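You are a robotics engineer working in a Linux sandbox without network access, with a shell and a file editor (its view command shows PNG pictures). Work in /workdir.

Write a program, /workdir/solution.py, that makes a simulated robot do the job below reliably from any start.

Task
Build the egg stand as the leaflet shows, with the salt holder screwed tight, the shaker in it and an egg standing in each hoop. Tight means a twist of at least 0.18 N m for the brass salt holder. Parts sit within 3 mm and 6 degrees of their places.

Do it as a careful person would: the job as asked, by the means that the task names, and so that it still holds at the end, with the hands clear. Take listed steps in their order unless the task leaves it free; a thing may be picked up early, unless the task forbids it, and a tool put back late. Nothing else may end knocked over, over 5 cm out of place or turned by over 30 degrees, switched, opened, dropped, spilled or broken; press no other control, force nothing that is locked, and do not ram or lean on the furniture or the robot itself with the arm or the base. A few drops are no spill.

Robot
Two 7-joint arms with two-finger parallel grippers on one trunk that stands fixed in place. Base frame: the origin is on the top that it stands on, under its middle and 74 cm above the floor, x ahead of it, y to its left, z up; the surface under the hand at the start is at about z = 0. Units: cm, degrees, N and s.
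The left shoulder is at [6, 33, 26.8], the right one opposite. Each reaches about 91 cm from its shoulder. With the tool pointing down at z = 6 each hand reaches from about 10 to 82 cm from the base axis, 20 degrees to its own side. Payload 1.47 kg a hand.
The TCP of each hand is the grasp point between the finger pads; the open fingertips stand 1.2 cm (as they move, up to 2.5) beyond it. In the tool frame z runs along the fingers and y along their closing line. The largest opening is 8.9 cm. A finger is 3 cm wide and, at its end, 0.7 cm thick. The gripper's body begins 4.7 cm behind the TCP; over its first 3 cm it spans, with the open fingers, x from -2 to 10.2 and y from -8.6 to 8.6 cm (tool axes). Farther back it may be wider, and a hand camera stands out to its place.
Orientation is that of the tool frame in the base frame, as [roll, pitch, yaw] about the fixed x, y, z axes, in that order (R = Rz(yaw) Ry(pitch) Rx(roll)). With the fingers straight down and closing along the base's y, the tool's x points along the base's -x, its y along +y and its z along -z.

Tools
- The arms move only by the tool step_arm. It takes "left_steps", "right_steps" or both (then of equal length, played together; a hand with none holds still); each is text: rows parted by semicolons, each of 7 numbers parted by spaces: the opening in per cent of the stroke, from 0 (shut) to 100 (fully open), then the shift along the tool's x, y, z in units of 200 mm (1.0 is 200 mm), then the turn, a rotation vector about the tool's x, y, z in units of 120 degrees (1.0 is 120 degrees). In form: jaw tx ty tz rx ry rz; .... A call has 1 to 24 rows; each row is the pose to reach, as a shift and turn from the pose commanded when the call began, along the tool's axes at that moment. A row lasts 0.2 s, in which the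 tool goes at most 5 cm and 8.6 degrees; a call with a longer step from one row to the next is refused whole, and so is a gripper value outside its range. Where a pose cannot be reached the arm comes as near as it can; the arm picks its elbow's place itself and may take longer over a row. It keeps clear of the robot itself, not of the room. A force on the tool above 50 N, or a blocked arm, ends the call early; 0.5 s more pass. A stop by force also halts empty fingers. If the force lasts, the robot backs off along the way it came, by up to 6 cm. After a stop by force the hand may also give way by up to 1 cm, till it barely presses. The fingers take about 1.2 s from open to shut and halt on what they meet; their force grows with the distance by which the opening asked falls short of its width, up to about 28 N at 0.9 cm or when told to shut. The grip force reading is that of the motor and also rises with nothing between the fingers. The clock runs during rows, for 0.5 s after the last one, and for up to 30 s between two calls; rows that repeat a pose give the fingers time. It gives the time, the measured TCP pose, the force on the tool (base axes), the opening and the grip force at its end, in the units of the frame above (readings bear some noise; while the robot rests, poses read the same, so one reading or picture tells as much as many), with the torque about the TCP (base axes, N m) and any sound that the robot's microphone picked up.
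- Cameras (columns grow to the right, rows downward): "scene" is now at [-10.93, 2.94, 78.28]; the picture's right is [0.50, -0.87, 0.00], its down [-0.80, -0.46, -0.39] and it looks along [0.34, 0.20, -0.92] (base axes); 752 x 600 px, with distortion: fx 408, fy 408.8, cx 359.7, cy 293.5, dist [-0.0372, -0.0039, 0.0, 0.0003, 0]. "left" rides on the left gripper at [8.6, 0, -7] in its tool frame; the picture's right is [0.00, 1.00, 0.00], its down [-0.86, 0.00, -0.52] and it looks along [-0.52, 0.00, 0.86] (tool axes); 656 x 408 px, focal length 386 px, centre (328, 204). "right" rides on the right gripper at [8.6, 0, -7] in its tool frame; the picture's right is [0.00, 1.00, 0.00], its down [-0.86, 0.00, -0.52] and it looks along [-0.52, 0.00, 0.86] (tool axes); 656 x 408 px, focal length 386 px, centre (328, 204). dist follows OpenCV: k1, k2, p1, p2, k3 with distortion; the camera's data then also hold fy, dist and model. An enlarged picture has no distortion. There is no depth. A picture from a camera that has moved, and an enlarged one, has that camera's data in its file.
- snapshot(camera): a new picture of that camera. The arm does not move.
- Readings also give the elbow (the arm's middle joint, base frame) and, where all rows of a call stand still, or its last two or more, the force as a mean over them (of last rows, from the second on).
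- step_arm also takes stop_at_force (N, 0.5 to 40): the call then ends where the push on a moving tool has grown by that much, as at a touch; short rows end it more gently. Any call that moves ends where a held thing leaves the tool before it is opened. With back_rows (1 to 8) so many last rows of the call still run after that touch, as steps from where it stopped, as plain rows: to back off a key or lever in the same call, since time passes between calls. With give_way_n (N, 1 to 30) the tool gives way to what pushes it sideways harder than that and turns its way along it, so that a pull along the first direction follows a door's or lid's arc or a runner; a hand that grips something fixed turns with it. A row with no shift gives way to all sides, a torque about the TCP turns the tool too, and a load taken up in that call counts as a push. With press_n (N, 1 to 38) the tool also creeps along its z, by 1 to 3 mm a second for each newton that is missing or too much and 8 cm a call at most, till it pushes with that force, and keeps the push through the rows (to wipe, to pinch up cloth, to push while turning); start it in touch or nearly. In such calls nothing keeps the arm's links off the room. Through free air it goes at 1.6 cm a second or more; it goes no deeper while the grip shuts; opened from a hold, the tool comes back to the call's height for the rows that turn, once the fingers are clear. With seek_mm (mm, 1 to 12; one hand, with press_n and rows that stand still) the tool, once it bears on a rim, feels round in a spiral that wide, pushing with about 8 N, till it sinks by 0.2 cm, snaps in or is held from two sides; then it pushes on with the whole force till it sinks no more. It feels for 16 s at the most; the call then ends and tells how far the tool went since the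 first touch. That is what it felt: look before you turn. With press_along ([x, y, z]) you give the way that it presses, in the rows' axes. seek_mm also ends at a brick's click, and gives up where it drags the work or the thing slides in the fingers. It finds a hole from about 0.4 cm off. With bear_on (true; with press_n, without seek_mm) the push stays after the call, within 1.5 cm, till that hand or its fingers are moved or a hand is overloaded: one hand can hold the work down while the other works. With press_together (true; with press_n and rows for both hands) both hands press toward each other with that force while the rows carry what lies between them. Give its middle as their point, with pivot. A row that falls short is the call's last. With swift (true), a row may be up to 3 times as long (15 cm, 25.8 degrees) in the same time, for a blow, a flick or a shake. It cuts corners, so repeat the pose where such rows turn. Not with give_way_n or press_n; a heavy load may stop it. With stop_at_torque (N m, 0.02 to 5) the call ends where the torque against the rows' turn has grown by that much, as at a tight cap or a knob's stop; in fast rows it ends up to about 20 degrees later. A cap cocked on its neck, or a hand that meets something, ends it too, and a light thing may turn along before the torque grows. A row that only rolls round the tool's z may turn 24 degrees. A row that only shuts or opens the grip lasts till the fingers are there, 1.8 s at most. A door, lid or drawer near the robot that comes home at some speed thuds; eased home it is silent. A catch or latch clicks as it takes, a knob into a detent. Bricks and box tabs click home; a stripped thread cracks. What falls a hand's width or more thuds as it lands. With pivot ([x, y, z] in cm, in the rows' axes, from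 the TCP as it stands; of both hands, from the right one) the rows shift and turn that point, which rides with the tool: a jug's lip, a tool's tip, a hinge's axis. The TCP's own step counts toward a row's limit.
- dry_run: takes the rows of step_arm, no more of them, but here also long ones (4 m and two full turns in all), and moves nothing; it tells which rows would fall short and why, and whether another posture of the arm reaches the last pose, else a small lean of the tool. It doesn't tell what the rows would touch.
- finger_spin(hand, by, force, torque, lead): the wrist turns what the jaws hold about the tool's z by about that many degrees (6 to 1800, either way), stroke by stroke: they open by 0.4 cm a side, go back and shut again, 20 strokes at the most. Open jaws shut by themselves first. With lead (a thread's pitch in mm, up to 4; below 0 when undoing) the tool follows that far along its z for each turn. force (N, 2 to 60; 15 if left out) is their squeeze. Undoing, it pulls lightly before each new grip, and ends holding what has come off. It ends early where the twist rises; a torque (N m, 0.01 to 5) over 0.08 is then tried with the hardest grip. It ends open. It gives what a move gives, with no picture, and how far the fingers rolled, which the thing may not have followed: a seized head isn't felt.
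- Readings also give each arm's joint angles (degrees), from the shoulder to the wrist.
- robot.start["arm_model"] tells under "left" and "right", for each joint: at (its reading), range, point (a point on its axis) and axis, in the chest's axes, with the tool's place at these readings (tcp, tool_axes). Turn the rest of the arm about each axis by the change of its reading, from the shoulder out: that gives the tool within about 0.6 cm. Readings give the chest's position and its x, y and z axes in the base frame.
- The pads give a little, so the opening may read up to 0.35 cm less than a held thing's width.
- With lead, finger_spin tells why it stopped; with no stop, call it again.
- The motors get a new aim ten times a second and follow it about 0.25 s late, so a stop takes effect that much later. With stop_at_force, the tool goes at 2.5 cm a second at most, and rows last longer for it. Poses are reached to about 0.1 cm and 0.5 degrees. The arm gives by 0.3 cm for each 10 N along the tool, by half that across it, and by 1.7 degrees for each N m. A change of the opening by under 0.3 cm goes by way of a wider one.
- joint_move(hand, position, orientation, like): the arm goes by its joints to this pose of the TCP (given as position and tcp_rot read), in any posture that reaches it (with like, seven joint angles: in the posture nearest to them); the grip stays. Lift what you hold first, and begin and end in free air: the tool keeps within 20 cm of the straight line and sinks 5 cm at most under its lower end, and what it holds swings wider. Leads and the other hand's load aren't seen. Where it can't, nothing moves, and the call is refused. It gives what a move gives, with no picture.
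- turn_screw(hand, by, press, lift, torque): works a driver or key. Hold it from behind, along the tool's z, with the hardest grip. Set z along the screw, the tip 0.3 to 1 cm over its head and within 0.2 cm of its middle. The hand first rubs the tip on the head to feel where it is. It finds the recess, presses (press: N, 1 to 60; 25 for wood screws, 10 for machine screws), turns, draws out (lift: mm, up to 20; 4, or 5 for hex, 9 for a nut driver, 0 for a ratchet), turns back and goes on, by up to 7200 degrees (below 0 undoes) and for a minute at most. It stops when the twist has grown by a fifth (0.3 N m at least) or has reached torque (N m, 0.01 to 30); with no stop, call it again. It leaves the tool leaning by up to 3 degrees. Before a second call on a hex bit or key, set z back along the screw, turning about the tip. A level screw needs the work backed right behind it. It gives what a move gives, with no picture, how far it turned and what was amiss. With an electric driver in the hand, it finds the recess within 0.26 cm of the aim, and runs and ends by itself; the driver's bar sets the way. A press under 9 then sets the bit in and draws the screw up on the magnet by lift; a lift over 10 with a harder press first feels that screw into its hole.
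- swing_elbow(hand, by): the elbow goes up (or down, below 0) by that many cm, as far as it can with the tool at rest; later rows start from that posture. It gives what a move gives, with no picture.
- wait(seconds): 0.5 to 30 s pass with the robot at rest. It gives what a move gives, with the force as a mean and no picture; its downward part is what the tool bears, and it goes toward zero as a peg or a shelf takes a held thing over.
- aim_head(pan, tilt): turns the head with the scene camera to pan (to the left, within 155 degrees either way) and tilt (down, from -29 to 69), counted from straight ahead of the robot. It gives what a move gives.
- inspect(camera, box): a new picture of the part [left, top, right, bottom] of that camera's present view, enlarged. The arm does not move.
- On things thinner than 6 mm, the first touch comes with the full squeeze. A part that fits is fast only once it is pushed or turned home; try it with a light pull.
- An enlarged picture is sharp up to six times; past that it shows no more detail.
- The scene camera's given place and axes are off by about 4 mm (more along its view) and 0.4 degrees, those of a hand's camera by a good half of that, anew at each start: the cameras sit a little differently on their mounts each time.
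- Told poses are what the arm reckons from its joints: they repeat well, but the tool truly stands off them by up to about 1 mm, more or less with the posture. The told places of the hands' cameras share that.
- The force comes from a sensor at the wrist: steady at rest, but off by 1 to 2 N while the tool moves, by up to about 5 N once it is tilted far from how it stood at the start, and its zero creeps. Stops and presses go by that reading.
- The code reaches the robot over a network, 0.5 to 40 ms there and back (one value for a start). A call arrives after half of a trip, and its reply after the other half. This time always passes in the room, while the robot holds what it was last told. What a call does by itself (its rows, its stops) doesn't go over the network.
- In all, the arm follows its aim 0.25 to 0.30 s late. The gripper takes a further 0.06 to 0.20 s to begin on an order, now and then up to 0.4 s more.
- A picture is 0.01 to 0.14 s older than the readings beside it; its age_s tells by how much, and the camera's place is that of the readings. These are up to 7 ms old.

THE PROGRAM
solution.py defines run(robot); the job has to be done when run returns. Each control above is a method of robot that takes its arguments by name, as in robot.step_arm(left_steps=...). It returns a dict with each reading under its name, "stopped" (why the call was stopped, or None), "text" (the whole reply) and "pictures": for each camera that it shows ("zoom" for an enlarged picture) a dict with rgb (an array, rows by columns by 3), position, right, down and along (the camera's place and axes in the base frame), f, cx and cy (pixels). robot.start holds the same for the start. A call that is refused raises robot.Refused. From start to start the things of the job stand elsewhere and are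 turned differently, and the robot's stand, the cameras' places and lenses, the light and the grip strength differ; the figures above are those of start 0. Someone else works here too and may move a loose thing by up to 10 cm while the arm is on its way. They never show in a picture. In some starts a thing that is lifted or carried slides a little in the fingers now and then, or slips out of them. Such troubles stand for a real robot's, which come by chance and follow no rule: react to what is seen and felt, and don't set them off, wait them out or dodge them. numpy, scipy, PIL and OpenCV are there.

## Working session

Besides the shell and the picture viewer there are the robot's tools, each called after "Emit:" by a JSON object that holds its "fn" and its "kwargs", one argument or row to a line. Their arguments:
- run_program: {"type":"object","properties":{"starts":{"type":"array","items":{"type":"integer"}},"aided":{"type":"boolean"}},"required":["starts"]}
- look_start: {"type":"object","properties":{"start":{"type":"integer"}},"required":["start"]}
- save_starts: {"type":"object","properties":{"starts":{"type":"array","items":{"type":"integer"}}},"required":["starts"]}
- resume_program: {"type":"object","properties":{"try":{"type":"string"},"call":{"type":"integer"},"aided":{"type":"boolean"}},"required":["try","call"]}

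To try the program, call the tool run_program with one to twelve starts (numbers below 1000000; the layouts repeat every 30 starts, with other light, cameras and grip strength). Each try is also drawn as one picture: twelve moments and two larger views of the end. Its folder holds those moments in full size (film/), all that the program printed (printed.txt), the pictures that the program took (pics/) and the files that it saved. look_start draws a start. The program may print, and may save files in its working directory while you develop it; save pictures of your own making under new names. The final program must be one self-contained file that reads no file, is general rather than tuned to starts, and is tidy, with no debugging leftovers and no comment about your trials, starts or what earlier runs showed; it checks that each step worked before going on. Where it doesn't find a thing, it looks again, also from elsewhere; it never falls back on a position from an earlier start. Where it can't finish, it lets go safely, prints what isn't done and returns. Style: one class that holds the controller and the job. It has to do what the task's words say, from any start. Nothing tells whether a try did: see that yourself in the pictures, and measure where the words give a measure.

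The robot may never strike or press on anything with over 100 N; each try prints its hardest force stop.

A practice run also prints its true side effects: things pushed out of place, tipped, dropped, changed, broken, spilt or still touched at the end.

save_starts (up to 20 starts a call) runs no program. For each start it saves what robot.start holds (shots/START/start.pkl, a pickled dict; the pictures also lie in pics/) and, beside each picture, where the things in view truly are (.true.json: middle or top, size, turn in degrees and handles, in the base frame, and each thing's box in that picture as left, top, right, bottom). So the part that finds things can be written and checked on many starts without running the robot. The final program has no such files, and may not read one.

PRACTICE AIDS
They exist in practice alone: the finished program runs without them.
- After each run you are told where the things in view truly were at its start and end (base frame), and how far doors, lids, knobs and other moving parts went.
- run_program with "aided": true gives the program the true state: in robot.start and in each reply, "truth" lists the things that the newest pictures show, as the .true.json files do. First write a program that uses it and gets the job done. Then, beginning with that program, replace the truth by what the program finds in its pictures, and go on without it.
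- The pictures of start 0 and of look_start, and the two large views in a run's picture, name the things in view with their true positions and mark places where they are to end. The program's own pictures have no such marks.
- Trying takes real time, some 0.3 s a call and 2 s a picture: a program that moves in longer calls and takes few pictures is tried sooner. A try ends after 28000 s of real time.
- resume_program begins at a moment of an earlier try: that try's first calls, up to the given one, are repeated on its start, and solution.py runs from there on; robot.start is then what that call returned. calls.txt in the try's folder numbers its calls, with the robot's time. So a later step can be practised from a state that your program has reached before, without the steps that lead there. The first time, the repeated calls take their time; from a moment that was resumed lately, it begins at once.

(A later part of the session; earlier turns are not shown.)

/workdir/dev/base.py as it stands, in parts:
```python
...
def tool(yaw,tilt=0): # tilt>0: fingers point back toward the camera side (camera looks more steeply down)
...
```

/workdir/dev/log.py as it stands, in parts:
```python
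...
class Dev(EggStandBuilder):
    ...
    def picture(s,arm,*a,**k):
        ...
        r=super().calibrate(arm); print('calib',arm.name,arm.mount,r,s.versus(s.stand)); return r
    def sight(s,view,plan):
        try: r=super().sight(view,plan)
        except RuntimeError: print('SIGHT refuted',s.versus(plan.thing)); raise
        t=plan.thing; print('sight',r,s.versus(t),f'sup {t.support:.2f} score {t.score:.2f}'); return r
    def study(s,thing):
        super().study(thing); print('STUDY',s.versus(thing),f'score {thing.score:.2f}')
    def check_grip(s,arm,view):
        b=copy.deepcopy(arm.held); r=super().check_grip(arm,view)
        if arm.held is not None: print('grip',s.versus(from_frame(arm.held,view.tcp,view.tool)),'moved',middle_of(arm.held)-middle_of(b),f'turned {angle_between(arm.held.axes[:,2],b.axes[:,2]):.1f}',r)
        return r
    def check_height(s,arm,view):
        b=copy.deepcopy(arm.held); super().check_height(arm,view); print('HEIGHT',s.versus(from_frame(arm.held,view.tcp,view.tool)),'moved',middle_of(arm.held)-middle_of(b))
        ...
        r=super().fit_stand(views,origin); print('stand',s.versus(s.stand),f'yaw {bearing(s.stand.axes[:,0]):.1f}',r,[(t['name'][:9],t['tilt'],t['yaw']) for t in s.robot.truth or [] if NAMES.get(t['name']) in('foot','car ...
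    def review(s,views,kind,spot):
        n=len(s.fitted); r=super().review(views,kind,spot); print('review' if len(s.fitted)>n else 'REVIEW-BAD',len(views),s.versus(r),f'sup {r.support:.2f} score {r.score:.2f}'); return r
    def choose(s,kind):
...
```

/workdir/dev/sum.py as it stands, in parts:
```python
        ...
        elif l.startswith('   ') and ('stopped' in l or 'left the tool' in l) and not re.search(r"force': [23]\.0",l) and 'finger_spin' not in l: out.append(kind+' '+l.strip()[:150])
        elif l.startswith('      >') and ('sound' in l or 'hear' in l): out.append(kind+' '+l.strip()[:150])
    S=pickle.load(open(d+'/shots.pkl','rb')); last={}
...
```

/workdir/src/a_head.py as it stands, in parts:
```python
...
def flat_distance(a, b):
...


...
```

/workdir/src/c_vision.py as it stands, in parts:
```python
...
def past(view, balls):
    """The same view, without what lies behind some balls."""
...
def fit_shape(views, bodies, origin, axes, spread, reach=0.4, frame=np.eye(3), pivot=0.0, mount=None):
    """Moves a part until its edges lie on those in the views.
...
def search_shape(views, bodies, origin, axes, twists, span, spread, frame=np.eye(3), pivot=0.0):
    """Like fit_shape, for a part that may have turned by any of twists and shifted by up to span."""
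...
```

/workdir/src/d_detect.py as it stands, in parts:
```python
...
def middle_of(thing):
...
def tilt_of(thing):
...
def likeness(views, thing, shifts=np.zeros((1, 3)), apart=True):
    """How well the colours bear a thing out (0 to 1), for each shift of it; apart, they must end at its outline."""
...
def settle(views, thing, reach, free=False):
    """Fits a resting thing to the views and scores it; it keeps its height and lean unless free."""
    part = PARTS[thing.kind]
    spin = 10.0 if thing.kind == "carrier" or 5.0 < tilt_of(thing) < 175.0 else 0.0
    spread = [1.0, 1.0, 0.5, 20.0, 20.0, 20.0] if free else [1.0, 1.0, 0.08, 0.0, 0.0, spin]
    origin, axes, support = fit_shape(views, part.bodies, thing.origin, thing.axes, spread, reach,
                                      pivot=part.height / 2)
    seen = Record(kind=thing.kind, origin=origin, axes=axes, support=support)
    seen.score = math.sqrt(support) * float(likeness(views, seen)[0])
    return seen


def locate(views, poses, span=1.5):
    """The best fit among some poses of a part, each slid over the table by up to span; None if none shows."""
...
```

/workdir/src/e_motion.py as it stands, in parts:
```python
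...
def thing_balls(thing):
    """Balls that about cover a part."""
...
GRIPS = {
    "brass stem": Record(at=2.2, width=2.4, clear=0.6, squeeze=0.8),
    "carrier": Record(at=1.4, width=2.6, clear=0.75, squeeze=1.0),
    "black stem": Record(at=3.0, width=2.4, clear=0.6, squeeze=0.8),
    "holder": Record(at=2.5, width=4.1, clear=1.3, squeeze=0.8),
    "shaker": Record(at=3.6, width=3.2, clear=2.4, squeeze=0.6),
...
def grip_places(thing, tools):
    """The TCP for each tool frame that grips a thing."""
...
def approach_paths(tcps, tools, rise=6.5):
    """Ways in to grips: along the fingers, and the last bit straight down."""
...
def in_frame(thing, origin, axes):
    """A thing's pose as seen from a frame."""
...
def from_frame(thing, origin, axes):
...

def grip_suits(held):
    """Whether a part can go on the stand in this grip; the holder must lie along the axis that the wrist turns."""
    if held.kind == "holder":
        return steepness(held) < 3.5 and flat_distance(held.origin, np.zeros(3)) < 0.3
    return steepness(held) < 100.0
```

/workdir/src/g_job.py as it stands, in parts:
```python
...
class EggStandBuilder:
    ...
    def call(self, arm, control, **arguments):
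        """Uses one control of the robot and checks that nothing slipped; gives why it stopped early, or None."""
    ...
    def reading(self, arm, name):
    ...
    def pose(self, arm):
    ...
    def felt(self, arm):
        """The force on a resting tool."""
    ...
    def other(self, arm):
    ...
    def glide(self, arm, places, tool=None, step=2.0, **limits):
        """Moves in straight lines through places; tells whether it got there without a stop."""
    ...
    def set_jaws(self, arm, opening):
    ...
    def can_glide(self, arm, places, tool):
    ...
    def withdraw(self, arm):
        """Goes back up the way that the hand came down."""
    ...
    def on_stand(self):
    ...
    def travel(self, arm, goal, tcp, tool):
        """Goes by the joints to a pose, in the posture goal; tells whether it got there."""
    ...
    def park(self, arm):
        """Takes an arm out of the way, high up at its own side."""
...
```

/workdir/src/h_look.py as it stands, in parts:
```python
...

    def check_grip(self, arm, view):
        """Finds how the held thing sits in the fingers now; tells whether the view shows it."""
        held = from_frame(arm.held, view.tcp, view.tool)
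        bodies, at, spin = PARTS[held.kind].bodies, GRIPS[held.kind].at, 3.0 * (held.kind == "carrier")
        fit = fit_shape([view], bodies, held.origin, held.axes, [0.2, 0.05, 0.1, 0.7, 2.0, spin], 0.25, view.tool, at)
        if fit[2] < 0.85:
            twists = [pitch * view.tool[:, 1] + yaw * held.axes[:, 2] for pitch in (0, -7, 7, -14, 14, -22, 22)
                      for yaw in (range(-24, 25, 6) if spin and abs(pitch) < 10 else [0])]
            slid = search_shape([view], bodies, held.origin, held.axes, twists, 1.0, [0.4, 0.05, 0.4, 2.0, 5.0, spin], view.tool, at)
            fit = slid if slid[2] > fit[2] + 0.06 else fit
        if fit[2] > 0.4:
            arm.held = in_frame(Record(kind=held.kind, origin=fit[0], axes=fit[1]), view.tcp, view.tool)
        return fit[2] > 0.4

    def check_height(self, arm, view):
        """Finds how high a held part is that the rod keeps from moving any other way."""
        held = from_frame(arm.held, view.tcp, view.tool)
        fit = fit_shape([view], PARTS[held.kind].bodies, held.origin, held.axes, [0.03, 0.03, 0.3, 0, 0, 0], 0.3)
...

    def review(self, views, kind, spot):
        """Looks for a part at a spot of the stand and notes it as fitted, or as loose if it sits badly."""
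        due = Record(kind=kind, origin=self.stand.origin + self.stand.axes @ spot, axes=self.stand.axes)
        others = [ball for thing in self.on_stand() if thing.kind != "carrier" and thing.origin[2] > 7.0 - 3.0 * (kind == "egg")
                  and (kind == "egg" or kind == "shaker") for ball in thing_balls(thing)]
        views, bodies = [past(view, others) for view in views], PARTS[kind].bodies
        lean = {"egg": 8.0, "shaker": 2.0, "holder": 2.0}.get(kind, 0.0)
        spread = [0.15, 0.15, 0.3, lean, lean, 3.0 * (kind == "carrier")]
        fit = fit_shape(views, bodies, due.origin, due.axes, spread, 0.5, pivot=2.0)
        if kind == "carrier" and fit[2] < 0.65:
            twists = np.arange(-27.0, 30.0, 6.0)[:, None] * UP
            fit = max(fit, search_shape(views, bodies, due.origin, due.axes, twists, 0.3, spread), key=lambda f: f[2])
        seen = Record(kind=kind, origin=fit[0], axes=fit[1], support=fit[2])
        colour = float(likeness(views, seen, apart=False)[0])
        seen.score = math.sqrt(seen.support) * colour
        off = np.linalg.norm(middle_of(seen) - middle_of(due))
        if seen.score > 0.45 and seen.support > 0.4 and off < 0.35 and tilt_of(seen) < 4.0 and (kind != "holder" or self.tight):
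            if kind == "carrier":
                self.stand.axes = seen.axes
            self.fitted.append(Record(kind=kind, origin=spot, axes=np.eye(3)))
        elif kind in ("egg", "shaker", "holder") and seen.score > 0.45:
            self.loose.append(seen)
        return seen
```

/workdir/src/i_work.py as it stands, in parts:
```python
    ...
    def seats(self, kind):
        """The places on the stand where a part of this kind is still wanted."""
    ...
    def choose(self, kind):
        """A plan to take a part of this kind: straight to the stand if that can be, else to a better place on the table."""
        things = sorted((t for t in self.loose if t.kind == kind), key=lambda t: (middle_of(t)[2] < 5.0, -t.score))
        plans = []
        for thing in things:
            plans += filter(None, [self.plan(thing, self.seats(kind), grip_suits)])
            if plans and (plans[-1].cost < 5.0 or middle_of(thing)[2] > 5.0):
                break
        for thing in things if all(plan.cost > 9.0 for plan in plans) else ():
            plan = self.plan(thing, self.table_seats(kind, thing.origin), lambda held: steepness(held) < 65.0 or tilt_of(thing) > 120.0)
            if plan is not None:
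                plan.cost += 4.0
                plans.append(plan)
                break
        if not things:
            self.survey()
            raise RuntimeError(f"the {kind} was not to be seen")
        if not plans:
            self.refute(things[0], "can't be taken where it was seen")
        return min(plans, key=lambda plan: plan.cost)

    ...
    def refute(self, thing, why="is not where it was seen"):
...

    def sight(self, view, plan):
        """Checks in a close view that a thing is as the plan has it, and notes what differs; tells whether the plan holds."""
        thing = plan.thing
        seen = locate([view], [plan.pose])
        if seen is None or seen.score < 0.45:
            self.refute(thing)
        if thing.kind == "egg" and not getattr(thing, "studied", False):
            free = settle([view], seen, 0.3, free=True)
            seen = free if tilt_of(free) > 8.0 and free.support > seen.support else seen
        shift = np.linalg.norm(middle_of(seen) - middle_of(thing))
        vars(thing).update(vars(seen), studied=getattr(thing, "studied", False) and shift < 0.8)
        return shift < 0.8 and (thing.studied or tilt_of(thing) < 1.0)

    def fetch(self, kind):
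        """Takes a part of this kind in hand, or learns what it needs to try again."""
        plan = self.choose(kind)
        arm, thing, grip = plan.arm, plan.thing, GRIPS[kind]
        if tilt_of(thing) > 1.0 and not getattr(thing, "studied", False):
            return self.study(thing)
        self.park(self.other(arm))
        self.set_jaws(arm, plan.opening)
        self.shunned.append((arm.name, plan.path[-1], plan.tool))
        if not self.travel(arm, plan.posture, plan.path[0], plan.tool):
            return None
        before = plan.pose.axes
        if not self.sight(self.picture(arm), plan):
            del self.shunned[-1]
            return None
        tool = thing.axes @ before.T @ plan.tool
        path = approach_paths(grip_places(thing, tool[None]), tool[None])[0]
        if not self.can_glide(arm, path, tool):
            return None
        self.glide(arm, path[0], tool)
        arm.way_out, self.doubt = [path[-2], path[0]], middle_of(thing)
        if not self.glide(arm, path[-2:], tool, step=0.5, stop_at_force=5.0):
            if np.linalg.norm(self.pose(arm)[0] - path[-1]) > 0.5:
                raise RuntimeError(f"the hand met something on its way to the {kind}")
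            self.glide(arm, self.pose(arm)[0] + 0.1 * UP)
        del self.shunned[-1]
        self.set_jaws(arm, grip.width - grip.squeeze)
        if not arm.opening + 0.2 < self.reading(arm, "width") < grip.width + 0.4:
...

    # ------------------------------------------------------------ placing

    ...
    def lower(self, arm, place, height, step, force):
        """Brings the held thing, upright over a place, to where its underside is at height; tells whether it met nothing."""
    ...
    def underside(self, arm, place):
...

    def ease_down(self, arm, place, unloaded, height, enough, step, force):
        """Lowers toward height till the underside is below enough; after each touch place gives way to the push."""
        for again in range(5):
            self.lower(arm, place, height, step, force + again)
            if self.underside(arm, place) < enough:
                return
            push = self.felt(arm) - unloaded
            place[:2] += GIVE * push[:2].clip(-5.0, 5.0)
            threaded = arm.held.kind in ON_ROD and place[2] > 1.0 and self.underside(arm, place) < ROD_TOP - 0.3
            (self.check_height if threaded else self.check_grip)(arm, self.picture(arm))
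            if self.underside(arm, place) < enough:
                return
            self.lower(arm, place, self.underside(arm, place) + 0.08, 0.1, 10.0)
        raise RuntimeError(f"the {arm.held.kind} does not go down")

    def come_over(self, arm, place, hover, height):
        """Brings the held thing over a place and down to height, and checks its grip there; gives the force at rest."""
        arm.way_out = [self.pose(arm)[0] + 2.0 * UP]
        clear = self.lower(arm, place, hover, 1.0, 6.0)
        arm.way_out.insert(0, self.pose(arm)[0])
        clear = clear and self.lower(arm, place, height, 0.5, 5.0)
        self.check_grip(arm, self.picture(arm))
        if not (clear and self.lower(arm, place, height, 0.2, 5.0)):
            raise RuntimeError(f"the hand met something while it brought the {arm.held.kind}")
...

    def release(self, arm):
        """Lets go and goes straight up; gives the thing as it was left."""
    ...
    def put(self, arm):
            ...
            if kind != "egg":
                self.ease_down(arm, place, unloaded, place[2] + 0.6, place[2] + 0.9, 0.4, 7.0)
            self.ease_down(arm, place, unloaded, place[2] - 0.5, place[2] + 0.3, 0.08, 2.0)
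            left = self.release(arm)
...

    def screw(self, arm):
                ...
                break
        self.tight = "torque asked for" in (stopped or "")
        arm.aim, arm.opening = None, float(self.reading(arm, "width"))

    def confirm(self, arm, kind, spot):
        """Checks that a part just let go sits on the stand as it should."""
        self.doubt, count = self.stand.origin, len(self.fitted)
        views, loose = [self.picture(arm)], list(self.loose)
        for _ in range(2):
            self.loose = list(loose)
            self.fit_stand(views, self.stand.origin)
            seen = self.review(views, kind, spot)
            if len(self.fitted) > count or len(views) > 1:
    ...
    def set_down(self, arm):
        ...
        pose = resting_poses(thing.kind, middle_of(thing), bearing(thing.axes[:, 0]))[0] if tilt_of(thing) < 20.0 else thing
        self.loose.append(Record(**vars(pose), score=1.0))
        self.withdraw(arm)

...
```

```bash
cd /workdir && cat runs/015*/printed.txt | cut -c1-120
```

```text
closed 3.96 27.8 [-0.06, -0.04, 0.01]
[('d foot', -78.0), ('arrier', -52.0), ('holder', -107.0)]
1 -122.2 0.29 
2 -123.0 0.3 
3 -124.0 0.31 
4 -125.0 0.35 [('d foot', -78.0), ('arrier', -52.0), ('holder', -110.0)]
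5 -125.9 0.39 
6 -126.8 0.37 
7 -127.7 0.38 
8 -128.7 0.4 [('d foot', -78.0), ('arrier', -52.0), ('holder', -113.0)]
7 -128.8 0.03 
6 -128.3 -0.3 
5 -127.3 -0.36 
4 -126.4 -0.3 [('d foot', -78.0), ('arrier', -52.0), ('holder', -112.0)]
3 -125.3 -0.3 
2 -124.2 -0.31 
1 -123.1 -0.25 
0 -122.0 -0.25 [('d foot', -78.0), ('arrier', -52.0), ('holder', -107.0)]
-1 -120.9 -0.21 
-2 -120.3 -0.23 
-3 -119.0 -0.18 
-4 -117.7 -0.2 [('d foot', -78.0), ('arrier', -52.0), ('holder', -103.0)]
-5 -116.9 -0.16 
-6 -116.1 -0.16 
-7 -114.7 -0.12 
-8 -114.0 -0.14 [('d foot', -78.0), ('arrier', -52.0), ('holder', -99.0)]
-9 -112.8 -0.15 
-10 -112.0 -0.14 
-11 -110.8 -0.09 
-12 -110.0 -0.11 [('d foot', -78.0), ('arrier', -52.0), ('holder', -95.0)]
-13 -108.7 -0.11 
-14 -107.9 -0.08 
-15 -106.8 -0.09 
-16 -105.9 -0.07 [('d foot', -78.0), ('arrier', -52.0), ('holder', -91.0)]
```

```bash
cd /workdir
python3 - <<'E'
def sub(f,a,b,n=1):
    s=open(f).read(); assert s.count(a)>=1,(f,a); open(f,'w').write(s.replace(a,b) if n==0 else s.replace(a,b,n))
def between(f,a,b,new):
    s=open(f).read(); i=s.index(a); j=s.index(b,i); open(f,'w').write(s[:i]+new+s[j:])
between('src/h_look.py','    def check_grip(','    def check_height(','''    def check_grip(self, arm, view):
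        """Finds how the held thing sits in the fingers now; tells whether the view shows it."""
        held = from_frame(arm.held, view.tcp, view.tool)
        shape, frame = ([view], PARTS[held.kind].bodies, held.origin, held.axes), (view.tool, GRIPS[held.kind].at)
        spread = [0.2, 0.15, 0.15, 0.7, 0.5 if held.kind == "egg" else 2.0, 3.0 * (held.kind == "carrier")]
        spins = np.outer(np.arange(-24.0, 25.0, 6.0) if held.kind == "carrier" else [0.0], held.axes[:, 2])
        leans = np.outer([-22.0, -14.0, -7.0, 7.0, 14.0, 22.0], view.tool[:, 1])
        fit = fit_shape(*shape, spread, 0.3, *frame)
        for twists, enough, margin in ((spins, 0.85, 0.03), (leans, 0.55, 0.2)):
            if fit[2] < enough:
                slid = search_shape(*shape, twists, 1.0, [0.4, 0.15, 0.4, *spread[3:]], *frame)
                fit = slid if slid[2] > fit[2] + margin else fit
        if fit[2] > 0.4:
            arm.held = in_frame(Record(kind=held.kind, origin=fit[0], axes=fit[1]), view.tcp, view.tool)
        return fit[2] > 0.4

''')
between('src/h_look.py','    def review(','        lean = {','''    def review(self, views, kind, spot):
        """Looks for a part at a spot of the stand and notes it as fitted, or as loose if it sits badly."""
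        due = Record(kind=kind, origin=self.stand.origin + self.stand.axes @ spot, axes=self.stand.axes)
        hiding = [] if kind in ON_ROD else [thing for thing in self.on_stand() if thing.kind not in ON_ROD[:2]]
        views = [past(view, [ball for thing in hiding for ball in thing_balls(thing)]) for view in views]
        bodies = PARTS[kind].bodies
''')
between('src/h_look.py','        seen = Record(kind=kind, origin=fit[0], axes=fit[1], support=fit[2])','        return seen','''        seen = Record(kind=kind, origin=fit[0], axes=fit[1], support=fit[2], studied=len(views) > 1)
        seen.score = math.sqrt(seen.support) * float(likeness(views, seen, apart=False)[0])
        shows = seen.score > 0.4 and seen.support > (0.75 if kind == "egg" and len(views) == 1 else 0.4)
        sits = np.linalg.norm(middle_of(seen) - middle_of(due)) < 0.3 and tilt_of(seen) < 4.0
        if shows and sits and (kind != "holder" or self.tight):
            if kind == "carrier":
                self.stand.axes = seen.axes
            self.fitted.append(Record(kind=kind, origin=spot, axes=np.eye(3)))
        elif shows and kind in ("egg", "shaker", "holder"):
            self.loose.append(seen)
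''')
sub('src/d_detect.py','axes=axes, support=support)','axes=axes, support=support, studied=False)')
between('src/i_work.py','    def sight(','    # ------------------------------------------------------------ placing','''    def sight(self, view, plan):
        """Checks in a close view that a thing is as the plan has it, and notes what differs; tells whether the plan holds."""
        thing = plan.thing
        seen = locate([view], [plan.pose])
        if seen is None or seen.score < 0.4:
            self.refute(thing)
        stayed = np.linalg.norm(middle_of(seen) - middle_of(thing)) < 0.8
        plain = seen.support > 0.65 and tilt_of(seen) < 1.0
        if plain and thing.kind == "egg":
            free = settle([view], seen, 0.3, free=True)
            plain = tilt_of(free) < 8.0 or free.support < seen.support
        vars(thing).update(vars(seen), studied=thing.studied and stayed)
        if not (plain or thing.studied):
            self.study(thing)
            return False
        return stayed

    def fetch(self, kind):
        """Takes a part of this kind in hand, or learns what it needs to try again."""
        plan = self.choose(kind)
        arm, thing = plan.arm, plan.thing
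        if tilt_of(thing) > 1.0 and not thing.studied:
            self.study(thing)
            return
        self.park(self.other(arm))
        self.set_jaws(arm, plan.opening)
        self.shunned.append((arm.name, plan.path[-1], plan.tool))
        if not self.travel(arm, plan.posture, plan.path[0], plan.tool):
            return
        del self.shunned[-1]
        tool_on_thing = plan.pose.axes.T @ plan.tool
        if self.sight(self.picture(arm), plan):
            self.grasp(arm, thing, thing.axes @ tool_on_thing)

    def grasp(self, arm, thing, tool):
        """Goes down to a thing from over it, closes the fingers on it and lifts it."""
        grip, opening = GRIPS[thing.kind], arm.opening
        path = approach_paths(grip_places(thing, tool[None]), tool[None])[0]
        self.shunned.append((arm.name, path[-1], tool))
        if not self.can_glide(arm, path, tool):
            return
        self.glide(arm, path[0], tool)
        arm.way_out, self.doubt = [path[-2], path[0]], middle_of(thing)
        if not self.glide(arm, path[-2:], tool, step=0.5, stop_at_force=5.0):
            if np.linalg.norm(self.pose(arm)[0] - path[-1]) > 0.5:
                raise RuntimeError(f"the hand met something on its way to the {thing.kind}")
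            self.glide(arm, self.pose(arm)[0] + 0.1 * UP)
        del self.shunned[-1]
        held = in_frame(thing, *self.pose(arm))
        if thing.kind == "holder" and on_rod(thing, self.stand):
            self.unscrew(arm)
        self.set_jaws(arm, grip.width - grip.squeeze)
        if not arm.opening + 0.2 < self.reading(arm, "width") < grip.width + 0.4:
            self.set_jaws(arm, opening)
            raise RuntimeError(f"the fingers did not close on the {thing.kind}")
        held.origin[1] -= (held.origin + grip.at * held.axes[:, 2])[1]
        arm.held, arm.puts, self.doubt = held, 0, None
        self.loose = [other for other in self.loose if other is not thing]
        if not self.glide(arm, self.pose(arm)[0] + 1.5 * UP, step=0.5, stop_at_force=8.0):
            self.glide(arm, path[-1], step=0.5, stop_at_force=8.0)
            self.doubt = middle_of(self.release(arm))
            raise RuntimeError(f"the {thing.kind} is held fast")
        self.withdraw(arm)

''')
sub('src/i_work.py','''        self.tight = "torque asked for" in (stopped or "")
        arm.aim, arm.opening = None, float(self.reading(arm, "width"))
''','''        self.tight = "torque asked for" in (stopped or "")
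        arm.aim, arm.opening = None, float(self.reading(arm, "width"))

    def unscrew(self, arm):
        """Undoes a holder that went on badly."""
        self.tight = False
        for _ in range(3):
            if self.call(arm, "finger_spin", hand=arm.name, by=-900, lead=-THREAD_PITCH_MM, torque=1.0, force=25):
                break
        arm.aim = None
''')
sub('src/i_work.py','''            plans += filter(None, [self.plan(thing, self.seats(kind), grip_suits)])
''','''            plans += filter(None, [self.plan(thing, self.seats(kind), grip_suits)])
''')
sub('src/e_motion.py','def grip_suits(held):','''def on_rod(thing, stand):
    return flat_distance(thing.origin, stand.origin) < 0.8 and 1.5 < thing.origin[2] < ROD_TOP


def grip_suits(held):''')
between('src/i_work.py','    def ease_down(','    def come_over(','''    def ease_down(self, arm, place, unloaded, height, enough, step, force):
        """Lowers toward height till the underside is below enough; after each touch place gives way to the push."""
        for again in range(6):
            self.lower(arm, place, height, step, force * (1 + again / 4))
            if self.underside(arm, place) < enough:
                return
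            push = self.felt(arm) - unloaded
            place[:2] += GIVE * push[:2].clip(-5.0, 5.0)
            threaded = arm.held.kind in ON_ROD and place[2] > 1.0 and self.underside(arm, place) < ROD_TOP - 0.3
            (self.check_height if threaded else self.check_grip)(arm, self.picture(arm))
            if self.underside(arm, place) < enough:
                return
            self.lower(arm, place, self.underside(arm, place) + 0.08, 0.1, 10.0)
        raise RuntimeError(f"the {arm.held.kind} does not go down")

''')
sub('src/i_work.py','''                self.ease_down(arm, place, unloaded, place[2] + 0.6, place[2] + 0.9, 0.4, 7.0)
            self.ease_down(arm, place, unloaded, place[2] - 0.5, place[2] + 0.3, 0.08, 2.0)''','''                self.ease_down(arm, place, unloaded, place[2] + 0.6, place[2] + 0.9, 0.4, 10.0 if kind in ON_ROD else 6.0)
            self.ease_down(arm, place, unloaded, place[2] - 0.5, place[2] + 0.3, 0.08, 5.0 if kind in ON_ROD else 2.0)''')
sub('src/i_work.py','Record(**vars(pose), score=1.0)','Record(**vars(pose), score=1.0, studied=False)')
sub('dev/sum.py',"r\"force': [23]\\.0\"","r\"force': [235]\\.0\"")
sub('dev/sum.py',"('sound' in l or 'hear' in l)","('sound' in l or ' hear' in l)")
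sub('dev/log.py',"'sound' in l or 'hear' in l","'sound' in l or ' hear' in l")
E
cat src/*.py dev/log.py > solution.py && python3 -c "import solution"; grep -n "holder >" /dev/null; sed -i 's/fingers rolled: 10.0.*//' /dev/null; grep -h "sound" runs/01[34]*/log.txt | sort | uniq -c | head -5
```

```text
sed: couldn't edit /dev/null: not a regular file
```

Emit:
{"fn": "run_program", "kwargs": {
  "starts": [4,6,8,9,10,12,13,14,15,16,17,18],
  "aided": true
}}

```text
start 4: the program ran to its end; ended at 886 s after 463 calls; force stops 0; side effects: none; picture: runs/016_start4/film.png
truly, at the start (base frame, cm): egg stand foot middle [35.1, 17.6, 6.5], turned -157.0 degrees; short brass stem middle [11.4, -1.0, 1.7], turned -161.0 degrees; egg carrier middle [31.4, -2.3, 0.9], turned -87.0 degrees; long black stem middle [15.5, 22.8, 2.3], turned 116.0 degrees; blue salt shaker middle [20.7, 17.2, 3.2], turned -110.0 degrees; boiled egg middle [5.0, 43.0, 2.9], turned 135.0 degrees; boiled egg middle [46.3, 56.6, 2.9], turned -137.0 degrees; boiled egg middle [6.7, 20.1, 2.9], turned 13.0 degrees; boiled egg middle [26.9, 32.1, 2.9], turned -11.0 degrees; brass salt holder middle [17.9, -6.2, 1.8], turned -89.0 degrees; pulp egg flat middle [27.0, 48.0, 0.9], turned -90.0 degrees; egg stand leaflet middle [56.9, 22.0, 13.3], turned -90.0 degrees; yellow scrap tray middle [38.0, -21.0, 1.3], turned -90.0 degrees; worn brown seal middle [28.0, -24.0, 0.4], turned -90.0 degrees
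truly, at the end (base frame, cm): egg stand foot middle [35.1, 17.6, 6.5], turned -157.0 degrees; short brass stem middle [35.0, 17.6, 3.9], turned -167.0 degrees; egg carrier middle [35.0, 17.5, 6.5], turned -53.0 degrees; long black stem middle [35.1, 17.6, 9.7], turned -167.0 degrees; blue salt shaker middle [35.1, 17.6, 16.8], turned -126.0 degrees; boiled egg middle [31.3, 22.5, 7.7], turned 36.0 degrees; boiled egg middle [32.7, 11.8, 7.7], turned 106.0 degrees; boiled egg middle [37.5, 23.2, 7.7], turned 154.0 degrees; boiled egg middle [28.9, 16.8, 7.7], turned -143.0 degrees; boiled egg middle [38.8, 12.6, 7.7], turned -9.0 degrees; boiled egg middle [41.2, 18.3, 7.7], turned 115.0 degrees; brass salt holder middle [35.1, 17.6, 13.8], turned 106.0 degrees; clear globe middle [18.0, -96.0, 4.6], turned -90.0 degrees; peg board middle [21.0, -53.5, 1.0], turned -90.0 degrees
The egg stand is built.

start 6: the program ran to its end; ended at 777 s after 379 calls; force stops 0; side effects: none; picture: runs/016_start6/film.png
truly, at the start (base frame, cm): egg stand foot middle [34.2, 26.6, 6.5], turned -89.0 degrees; short brass stem middle [27.8, -4.2, 1.7], turned -73.0 degrees; egg carrier middle [39.4, 5.5, 0.9], turned 93.0 degrees; long black stem middle [26.4, 8.9, 2.3], turned -105.0 degrees; blue salt shaker middle [50.0, 53.4, 3.2], turned -104.0 degrees; boiled egg middle [23.3, 18.6, 2.9], turned 13.0 degrees; boiled egg middle [46.4, 36.2, 2.9], turned -55.0 degrees; boiled egg middle [34.7, 41.0, 2.9], turned -54.0 degrees; boiled egg middle [33.3, 66.4, 2.9], turned 80.0 degrees; brass salt holder middle [15.5, 0.6, 1.8], turned 102.0 degrees; pulp egg flat middle [32.0, 53.0, 0.9], turned -90.0 degrees; yellow scrap tray middle [43.0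, -16.0, 1.3], turned -90.0 degrees; egg stand leaflet middle [61.9, 27.0, 13.3], turned -90.0 degrees; worn brown seal middle [33.0, -19.0, 0.4], turned -90.0 degrees; new red seal middle [25.0, -19.0, 0.4], turned -90.0 degrees
truly, at the end (base frame, cm): egg stand foot middle [34.2, 26.6, 6.5], turned -89.0 degrees; short brass stem middle [34.2, 26.6, 3.9], turned -127.0 degrees; egg carrier middle [34.2, 26.7, 6.5], turned -172.0 degrees; long black stem middle [34.2, 26.7, 9.7], turned -163.0 degrees; blue salt shaker middle [34.2, 26.7, 16.8], turned -145.0 degrees; boiled egg middle [28.1, 25.8, 7.7], turned -51.0 degrees; boiled egg middle [40.3, 27.6, 7.7], turned 27.0 degrees; boiled egg middle [38.0, 21.8, 7.7], turned 172.0 degrees; boiled egg middle [36.6, 32.4, 7.7], turned -29.0 degrees; boiled egg middle [31.9, 20.9, 7.7], turned -26.0 degrees; boiled egg middle [30.4, 31.6, 7.7], turned -139.0 degrees; brass salt holder middle [34.2, 26.6, 13.8], turned 39.0 degrees; clear globe middle [23.0, -91.0, 4.6], turned -90.0 degrees
Setback: the black stem is not where it was seen.
The egg stand is built.

start 8: the program ran to its end; ended at 806 s after 430 calls; force stops 0; side effects: none; picture: runs/016_start8/film.png
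truly, at the start (base frame, cm): egg stand foot middle [37.5, 18.0, 6.5], turned 91.0 degrees; short brass stem middle [23.9, 12.3, 1.7], turned -91.0 degrees; egg carrier middle [34.0, -1.3, 0.9], turned -175.0 degrees; long black stem middle [20.0, 17.2, 2.3], turned -158.0 degrees; blue salt shaker middle [18.7, 33.0, 3.2], turned -147.0 degrees; boiled egg middle [25.7, 28.2, 2.9], turned 136.0 degrees; boiled egg middle [27.7, 37.7, 2.9], turned -133.0 degrees; boiled egg middle [40.4, 47.8, 2.9], turned 73.0 degrees; boiled egg middle [39.4, 30.7, 2.9], turned -142.0 degrees; boiled egg middle [7.8, 57.1, 2.9], turned 98.0 degrees; brass salt holder middle [20.2, -18.4, 1.8], turned -28.0 degrees; egg stand leaflet middle [56.9, 22.0, 13.3], turned -90.0 degrees; pulp egg flat middle [27.0, 48.0, 0.9], turned -90.0 degrees; yellow scrap tray middle [38.0, -21.0, 1.3], turned -90.0 degrees
truly, at the end (base frame, cm): egg stand foot middle [37.5, 18.1, 6.5], turned 91.0 degrees; short brass stem middle [37.5, 18.1, 3.9], turned -96.0 degrees; egg carrier middle [37.5, 18.1, 6.5], turned 101.0 degrees; long black stem middle [37.5, 18.0, 9.7], turned 179.0 degrees; blue salt shaker middle [37.5, 18.0, 16.8], turned 173.0 degrees; boiled egg middle [38.7, 12.0, 7.7], turned -137.0 degrees; boiled egg middle [42.1, 22.2, 7.7], turned -96.0 degrees; boiled egg middle [32.9, 14.0, 7.7], turned 52.0 degrees; boiled egg middle [43.4, 16.1, 7.7], turned 15.0 degrees; boiled egg middle [31.6, 20.0, 7.7], turned -154.0 degrees; boiled egg middle [36.3, 24.1, 7.7], turned 62.0 degrees; brass salt holder middle [37.5, 18.1, 13.8], turned 5.0 degrees; clear globe middle [18.0, -96.0, 4.6], turned -90.0 degrees; peg board middle [21.0, -53.5, 1.0], turned -90.0 degrees
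Setback: the carrier slipped out of the fingers.
Setback: the fingers did not close on the shaker.
The egg stand is built.

start 9: the program ran to its end; ended at 1130 s after 642 calls; force stops 0; side effects: none; picture: runs/016_start9/film.png
truly, at the start (base frame, cm): egg stand foot middle [28.8, 13.9, 6.5], turned -18.0 degrees; short brass stem middle [6.9, -3.3, 1.7], turned -9.0 degrees; egg carrier middle [25.4, -16.4, 0.9], turned -90.0 degrees; long black stem middle [27.4, -3.9, 2.3], turned 63.0 degrees; blue salt shaker middle [20.6, 0.7, 3.2], turned 75.0 degrees; boiled egg middle [25.8, 31.6, 3.2], turned -149.0 degrees; boiled egg middle [1.9, 19.7, 2.9], turned 148.0 degrees; boiled egg middle [14.5, 14.3, 2.9], turned 92.0 degrees; boiled egg middle [41.1, 37.3, 2.9], turned 57.0 degrees; boiled egg middle [9.0, 3.0, 2.9], turned 45.0 degrees; brass salt holder middle [7.8, -21.0, 1.8], turned 127.0 degrees; egg stand leaflet middle [49.8, 8.8, 13.3], turned -91.0 degrees; pulp egg flat middle [23.1, 31.8, 0.9], turned -95.0 degrees
truly, at the end (base frame, cm): egg stand foot middle [28.8, 13.9, 6.5], turned -18.0 degrees; short brass stem middle [28.8, 13.9, 3.9], turned -10.0 degrees; egg carrier middle [28.8, 13.9, 6.5], turned -74.0 degrees; long black stem middle [28.8, 13.9, 9.7], turned 128.0 degrees; blue salt shaker middle [28.8, 13.9, 16.8], turned 92.0 degrees; boiled egg middle [33.1, 18.4, 7.7], turned -29.0 degrees; boiled egg middle [30.6, 8.0, 7.7], turned 77.0 degrees; boiled egg middle [22.8, 15.4, 7.7], turned -35.0 degrees; boiled egg middle [24.6, 9.5, 7.7], turned -145.0 degrees; boiled egg middle [27.1, 19.9, 7.7], turned 52.0 degrees; boiled egg middle [34.9, 12.5, 7.7], turned -84.0 degrees;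 brass salt holder middle [28.8, 13.9, 13.8], turned 161.0 degrees; peg board middle [16.0, -68.5, 1.0], turned -90.0 degrees; beer tap leaflet middle [51.9, -71.0, 13.3], turned -90.0 degrees
Setback: the holder slipped out of the fingers.
The egg stand is built.

start 10: the program ran to its end; ended at 773 s after 401 calls; force stops 0; side effects: none; picture: runs/016_start10/film.png
truly, at the start (base frame, cm): egg stand foot middle [40.2, 27.3, 6.5], turned 102.0 degrees; short brass stem middle [23.6, 29.9, 1.7], turned -105.0 degrees; egg carrier middle [39.9, 7.2, 0.9], turned -102.0 degrees; long black stem middle [20.9, 22.1, 2.3], turned 148.0 degrees; blue salt shaker middle [21.9, 15.8, 3.2], turned 114.0 degrees; boiled egg middle [34.0, 41.0, 2.9], turned -98.0 degrees; boiled egg middle [27.6, 23.9, 2.9], turned 46.0 degrees; boiled egg middle [49.0, 53.3, 2.9], turned 179.0 degrees; brass salt holder middle [17.8, 2.9, 1.8], turned 173.0 degrees; beer tap leaflet middle [61.9, -51.0, 13.3], turned -90.0 degrees; pulp egg flat middle [32.0, 53.0, 0.9], turned -90.0 degrees; egg stand leaflet middle [60.5, 26.8, 13.3], turned -89.0 degrees; yellow scrap tray middle [43.0, -16.0, 1.3], turned -90.0 degrees; worn brown seal middle [33.0, -19.0, 0.4], turned -90.0 degrees; peg board middle [26.0, -48.5, 1.0], turned -90.0 degrees; new red seal middle [25.0, -19.0, 0.4], turned -90.0 degrees
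truly, at the end (base frame, cm): egg stand foot middle [40.2, 27.3, 6.5], turned 102.0 degrees; short brass stem middle [40.2, 27.3, 3.9], turned -69.0 degrees; egg carrier middle [40.2, 27.3, 6.5], turned -97.0 degrees; long black stem middle [40.2, 27.3, 9.7], turned -149.0 degrees; blue salt shaker middle [40.2, 27.3, 16.8], turned 26.0 degrees; boiled egg middle [34.5, 24.9, 7.7], turned -94.0 degrees; boiled egg middle [45.2, 23.6, 7.7], turned 100.0 degrees; boiled egg middle [35.2, 31.0, 7.7], turned -46.0 degrees; boiled egg middle [39.5, 21.2, 7.7], turned 129.0 degrees; boiled egg middle [40.8, 33.5, 7.7], turned 120.0 degrees; boiled egg middle [45.8, 29.8, 7.7], turned -65.0 degrees; brass salt holder middle [40.2, 27.3, 13.8], turned 111.0 degrees; clear globe middle [23.0, -91.0, 4.6], turned -90.0 degrees
Setback: the fingers did not close on the holder.
The egg stand is built.

start 12: the program ran to its end; ended at 679 s after 362 calls; force stops 0; side effects: none; picture: runs/016_start12/film.png
truly, at the start (base frame, cm): egg stand foot middle [36.6, -12.0, 6.5], turned -83.0 degrees; short brass stem middle [23.6, -2.9, 1.7], turned 19.0 degrees; egg carrier middle [39.7, -38.9, 0.9], turned -167.0 degrees; long black stem middle [25.7, -11.2, 2.3], turned 161.0 degrees; blue salt shaker middle [29.9, -0.9, 3.2], turned -25.0 degrees; boiled egg middle [51.8, 14.6, 2.9], turned 111.0 degrees; boiled egg middle [33.8, 25.5, 2.9], turned 59.0 degrees; boiled egg middle [7.4, 14.4, 2.9], turned 180.0 degrees; boiled egg middle [24.2, -19.8, 2.9], turned -174.0 degrees; boiled egg middle [44.0, -0.5, 2.9], turned 173.0 degrees; boiled egg middle [13.3, 0.5, 2.9], turned 8.0 degrees; brass salt holder middle [36.7, -24.9, 1.8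], turned -165.0 degrees; pulp egg flat middle [32.0, 13.0, 0.9], turned -90.0 degrees; egg stand leaflet middle [61.9, -13.0, 13.3], turned -90.0 degrees
truly, at the end (base frame, cm): egg stand foot middle [36.5, -12.0, 6.5], turned -83.0 degrees; short brass stem middle [36.5, -12.0, 3.9], turned 54.0 degrees; egg carrier middle [36.5, -12.0, 6.5], turned -121.0 degrees; long black stem middle [36.5, -12.0, 9.7], turned 160.0 degrees; blue salt shaker middle [36.6, -12.0, 16.8], turned -48.0 degrees; boiled egg middle [39.6, -17.4, 7.7], turned 72.0 degrees; boiled egg middle [30.4, -11.9, 7.7], turned -86.0 degrees; boiled egg middle [39.7, -6.7, 7.7], turned -67.0 degrees; boiled egg middle [33.5, -6.6, 7.7], turned -161.0 degrees; boiled egg middle [33.4, -17.4, 7.7], turned 161.0 degrees; boiled egg middle [42.8, -12.1, 7.7], turned -67.0 degrees; brass salt holder middle [36.5, -12.0, 13.8], turned -152.0 degrees; peg board middle [26.0, -88.5, 1.0], turned -90.0 degrees; new red seal middle [25.0, -59.0, 0.4], turned -90.0 degrees; worn brown seal middle [33.0, -59.0, 0.4], turned -90.0 degrees
Setback: the carrier can't be taken where it was seen.
Setback: the shaker is not where it was seen.
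The egg stand is built.

start 13: the program ran to its end; ended at 730 s after 367 calls; force stops 0; side effects: none; picture: runs/016_start13/film.png
truly, at the start (base frame, cm): egg stand foot middle [33.6, 27.8, 6.5], turned 82.0 degrees; short brass stem middle [35.0, -11.6, 1.7], turned 125.0 degrees; egg carrier middle [31.3, 5.2, 0.9], turned -18.0 degrees; long black stem middle [14.5, 20.0, 2.3], turned -129.0 degrees; boiled egg middle [20.5, 31.5, 2.9], turned 94.0 degrees; boiled egg middle [47.2, 38.9, 2.9], turned -179.0 degrees; boiled egg middle [58.4, 38.7, 2.9], turned 133.0 degrees; boiled egg middle [51.6, 57.1, 2.9], turned -29.0 degrees; brass salt holder middle [14.7, 6.1, 1.8], turned -88.0 degrees; egg stand leaflet middle [58.2, 11.7, 13.3], turned -94.0 degrees; pulp egg flat middle [32.0, 48.0, 0.9], turned -90.0 degrees; yellow scrap tray middle [43.0, -21.0, 1.3], turned -90.0 degrees; worn brown seal middle [33.0, -24.0, 0.4], turned -90.0 degrees; new red seal middle [25.0, -24.0, 0.4], turned -90.0 degrees
truly, at the end (base frame, cm): egg stand foot middle [33.5, 27.7, 6.5], turned 81.0 degrees; short brass stem middle [33.6, 27.7, 3.9], turned 30.0 degrees; egg carrier middle [33.5, 27.8, 6.5], turned 7.0 degrees; long black stem middle [33.5, 27.7, 9.7], turned -51.0 degrees; blue salt shaker middle [33.5, 27.7, 16.8], turned 61.0 degrees; boiled egg middle [27.4, 27.0, 7.7], turned 34.0 degrees; boiled egg middle [29.8, 32.7, 7.7], turned 168.0 degrees; boiled egg middle [37.2, 22.8, 7.7], turned -21.0 degrees; boiled egg middle [36.0, 33.5, 7.7], turned -3.0 degrees; boiled egg middle [39.7, 28.5, 7.7], turned 74.0 degrees; boiled egg middle [31.1, 22.1, 7.7], turned -143.0 degrees; brass salt holder middle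 [33.5, 27.7, 13.8], turned 0.0 degrees; clear globe middle [23.0, -96.0, 4.6], turned -90.0 degrees
The egg stand is built.

start 14: the program ran to its end; ended at 707 s after 353 calls; force stops 0; side effects: none; picture: runs/016_start14/film.png
truly, at the start (base frame, cm): egg stand foot middle [37.7, 7.0, 6.5], turned 19.0 degrees; short brass stem middle [19.7, 19.8, 1.7], turned -92.0 degrees; egg carrier middle [36.6, -16.9, 0.9], turned -78.0 degrees; blue salt shaker middle [34.2, 21.7, 3.2], turned 23.0 degrees; boiled egg middle [21.3, 43.4, 2.9], turned -101.0 degrees; boiled egg middle [15.8, -6.3, 2.9], turned -150.0 degrees; boiled egg middle [40.8, 46.0, 2.9], turned -76.0 degrees; boiled egg middle [35.8, 36.2, 3.5], turned 120.0 degrees; boiled egg middle [30.0, 47.1, 2.9], turned -158.0 degrees; boiled egg middle [25.4, 1.6, 2.9], turned -180.0 degrees; brass salt holder middle [13.3, -15.1, 1.8], turned 50.0 degrees; egg stand leaflet middle [61.0, 13.0, 13.3], turned -88.0 degrees; pulp egg flat middle [35.8, 32.8, 0.9], turned -89.0 degrees
truly, at the end (base frame, cm): egg stand foot middle [37.7, 7.0, 6.5], turned 19.0 degrees; egg carrier middle [37.7, 6.9, 6.5], turned -136.0 degrees; long black stem middle [37.7, 6.9, 9.7], turned 21.0 degrees; blue salt shaker middle [37.8, 6.9, 16.8], turned 41.0 degrees; boiled egg middle [31.8, 8.6, 7.7], turned 125.0 degrees; boiled egg middle [33.3, 2.6, 7.7], turned 122.0 degrees; boiled egg middle [42.2, 11.3, 7.7], turned -69.0 degrees; boiled egg middle [36.2, 13.0, 7.7], turned -11.0 degrees; boiled egg middle [43.7, 5.3, 7.7], turned 149.0 degrees; boiled egg middle [39.2, 0.9, 7.7], turned 145.0 degrees; brass salt holder middle [37.7, 7.0, 13.8], turned 99.0 degrees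; peg board middle [26.0, -68.5, 1.0], turned -90.0 degrees
The egg stand is built.

start 15: the program ran to its end; ended at 935 s after 486 calls; force stops 0; side effects: none; picture: runs/016_start15/film.png
truly, at the start (base frame, cm): egg stand foot middle [31.8, -15.8, 6.5], turned 49.0 degrees; egg carrier middle [35.6, -44.3, 0.9], turned 14.0 degrees; long black stem middle [19.1, -17.3, 2.3], turned 146.0 degrees; blue salt shaker middle [47.8, 11.6, 3.2], turned -151.0 degrees; boiled egg middle [8.2, 9.3, 2.9], turned 1.0 degrees; boiled egg middle [0.5, -8.9, 2.9], turned 75.0 degrees; boiled egg middle [17.5, 20.7, 2.9], turned 171.0 degrees; boiled egg middle [8.9, -18.8, 2.9], turned 12.0 degrees; boiled egg middle [30.5, 18.4, 2.9], turned 53.0 degrees; boiled egg middle [42.2, 0.4, 2.9], turned 57.0 degrees; brass salt holder middle [31.7, -30.5, 1.8], turned -81.0 degrees; egg stand leaflet middle [56.9, -18.0, 13.3], turned -90.0 degrees; pulp egg flat middle [27.0, 8.0, 0.9], turned -90.0 degrees; yellow scrap tray middle [38.0, -61.0, 1.3], turned -90.0 degrees
truly, at the end (base frame, cm): egg stand foot middle [31.8, -15.8, 6.5], turned 49.0 degrees; short brass stem middle [31.8, -15.8, 3.9], turned 162.0 degrees; egg carrier middle [31.8, -15.8, 6.5], turned 52.0 degrees; long black stem middle [31.8, -15.8, 9.7], turned 104.0 degrees; blue salt shaker middle [31.8, -15.8, 16.8], turned -113.0 degrees; boiled egg middle [34.1, -21.5, 7.7], turned -106.0 degrees; boiled egg middle [35.6, -10.9, 7.7], turned 137.0 degrees; boiled egg middle [28.0, -20.7, 7.7], turned 23.0 degrees; boiled egg middle [37.9, -16.7, 7.7], turned -54.0 degrees; boiled egg middle [25.7, -14.9, 7.7], turned -73.0 degrees; boiled egg middle [29.5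, -10.0, 7.7], turned 26.0 degrees; brass salt holder middle [31.8, -15.8, 13.8], turned -55.0 degrees; new red seal middle [20.0, -64.0, 0.4], turned -90.0 degrees; worn brown seal middle [28.0, -64.0, 0.4], turned -90.0 degrees; peg board middle [21.0, -93.5, 1.0], turned -90.0 degrees
Setback: the brass stem is not where it was seen.
Setback: the brass stem is not where it was seen.
Setback: the brass stem is not where it was seen.
The egg stand is built.

start 16: the program ran to its end; ended at 726 s after 376 calls; force stops 0; side effects: none; picture: runs/016_start16/film.png
truly, at the start (base frame, cm): egg stand foot middle [37.9, 5.1, 6.5], turned 0.0 degrees; short brass stem middle [13.6, 5.9, 1.7], turned -149.0 degrees; egg carrier middle [35.4, -15.7, 0.9], turned 123.0 degrees; long black stem middle [25.1, -35.1, 2.3], turned -35.0 degrees; blue salt shaker middle [12.8, 11.1, 3.2], turned 10.0 degrees; boiled egg middle [36.7, 39.8, 2.9], turned 129.0 degrees; boiled egg middle [16.2, -4.1, 2.9], turned -110.0 degrees; boiled egg middle [46.4, 18.0, 2.9], turned -137.0 degrees; boiled egg middle [52.8, 25.6, 2.9], turned 111.0 degrees; boiled egg middle [10.2, 19.4, 2.9], turned 130.0 degrees; pulp egg flat middle [32.0, 23.0, 0.9], turned -90.0 degrees; egg stand leaflet middle [61.2, -3.5, 13.3], turned -92.0 degrees
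truly, at the end (base frame, cm): egg stand foot middle [37.9, 5.1, 6.5], turned 0.0 degrees; short brass stem middle [37.9, 5.0, 3.9], turned -97.0 degrees; egg carrier middle [37.9, 5.1, 6.5], turned 120.0 degrees; long black stem middle [37.9, 5.1, 9.7], turned -51.0 degrees; blue salt shaker middle [38.0, 5.1, 16.8], turned 78.0 degrees; boiled egg middle [41.0, 10.5, 7.7], turned 75.0 degrees; boiled egg middle [34.8, -0.3, 7.7], turned -142.0 degrees; boiled egg middle [34.8, 10.5, 7.7], turned -137.0 degrees; boiled egg middle [44.1, 5.1, 7.7], turned -137.0 degrees; boiled egg middle [41.0, -0.3, 7.7], turned 100.0 degrees; brass salt holder middle [37.9, 5.1, 13.8], turned -128.0 degrees; peg board middle [26.0, -78.5, 1.0], turned -90.0 degrees
The egg stand is built.

start 17: the program ran to its end; ended at 1518 s after 885 calls; force stops 0; side effects: none; picture: runs/016_start17/film.png
truly, at the start (base frame, cm): egg stand foot middle [38.9, 27.8, 6.5], turned 126.0 degrees; short brass stem middle [20.3, 35.7, 1.7], turned -11.0 degrees; egg carrier middle [39.4, 3.7, 0.9], turned 97.0 degrees; blue salt shaker middle [16.9, 12.4, 3.2], turned -142.0 degrees; boiled egg middle [13.1, 42.2, 2.9], turned 73.0 degrees; boiled egg middle [7.5, 57.5, 2.9], turned 136.0 degrees; boiled egg middle [44.6, 64.2, 2.9], turned 106.0 degrees; boiled egg middle [15.2, 23.2, 2.9], turned -73.0 degrees; boiled egg middle [47.4, 55.2, 2.9], turned -23.0 degrees; boiled egg middle [46.9, 46.2, 2.9], turned 54.0 degrees; brass salt holder middle [21.7, -5.0, 1.8], turned 4.0 degrees; pulp egg flat middle [32.0, 53.0, 0.9], turned -90.0 degrees; egg stand leaflet middle [61.9, 27.0, 13.3], turned -90.0 degrees; yellow scrap tray middle [43.0, -16.0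, 1.3], turned -90.0 degrees
truly, at the end (base frame, cm): egg stand foot middle [33.5, 25.9, 6.5], turned 126.0 degrees; short brass stem middle [33.5, 25.9, 3.9], turned 6.0 degrees; egg carrier middle [33.5, 25.9, 6.5], turned 82.0 degrees; long black stem middle [33.5, 25.9, 9.7], turned 60.0 degrees; blue salt shaker middle [33.5, 25.8, 16.8], turned 139.0 degrees; boiled egg middle [28.6, 29.7, 7.7], turned -2.0 degrees; boiled egg middle [39.3, 28.2, 7.7], turned 91.0 degrees; boiled egg middle [34.4, 32.0, 7.7], turned 78.0 degrees; boiled egg middle [32.6, 19.8, 7.7], turned -96.0 degrees; boiled egg middle [27.8, 23.5, 7.7], turned -102.0 degrees; boiled egg middle [38.4, 22.1, 7.7], turned -13.0 degrees; brass salt holder middle [33.5, 25.9, 13.8], turned -100.0 degrees; clear globe middle [23.0, -91.0, 4.6], turned -90.0 degrees
Setback: the stand is not where it was.
Setback: the egg is not where it was seen.
Setback: the egg is not where it was seen.
Setback: the hand met something on its way to the egg.
The egg stand is built.

start 18: the program ran to its end; ended at 872 s after 473 calls; force stops 0; side effects: none; picture: runs/016_start18/film.png
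truly, at the start (base frame, cm): egg stand foot middle [39.3, -1.6, 6.5], turned 5.0 degrees; short brass stem middle [10.8, -6.2, 1.7], turned 108.0 degrees; egg carrier middle [35.7, -25.6, 0.9], turned 160.0 degrees; long black stem middle [15.2, -19.6, 2.3], turned -25.0 degrees; blue salt shaker middle [36.3, 9.9, 3.2], turned -175.0 degrees; boiled egg middle [18.7, -10.8, 2.9], turned 108.0 degrees; boiled egg middle [48.9, 33.7, 2.9], turned -11.0 degrees; boiled egg middle [28.2, 33.9, 2.9], turned -31.0 degrees; boiled egg middle [27.2, -6.4, 2.9], turned -61.0 degrees; boiled egg middle [14.8, 18.2, 2.9], turned 67.0 degrees; boiled egg middle [25.7, 9.9, 2.2], turned 3.0 degrees; brass salt holder middle [7.8, -18.8, 1.8], turned 123.0 degrees; egg stand leaflet middle [61.9, -3.0, 13.3], turned -90.0 degrees; pulp egg flat middle [32.7, 21.7, 0.9], turned -89.0 degrees; yellow scrap tray middle [43.0, -46.0, 1.3], turned -90.0 degrees
truly, at the end (base frame, cm): egg stand foot middle [39.3, -1.6, 6.5], turned 5.0 degrees; short brass stem middle [39.3, -1.6, 3.9], turned 128.0 degrees; egg carrier middle [39.3, -1.6, 6.5], turned -158.0 degrees; long black stem middle [39.3, -1.6, 9.7], turned -16.0 degrees; blue salt shaker middle [39.3, -1.6, 16.8], turned 144.0 degrees; boiled egg middle [33.6, -3.9, 7.7], turned 124.0 degrees; boiled egg middle [38.5, -7.7, 7.7], turned -86.0 degrees; boiled egg middle [40.2, 4.6, 7.7], turned -143.0 degrees; boiled egg middle [44.2, -5.4, 7.7], turned -159.0 degrees; boiled egg middle [34.4, 2.2, 7.7], turned -134.0 degrees; boiled egg middle [45.1, 0.8, 7.7], turned -49.0 degrees; brass salt holder middle [39.3, -1.6, 13.8], turned -177.0 degrees; peg board middle [26.0, -78.5, 1.0], turned -90.0 degrees
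The egg stand is built.
```

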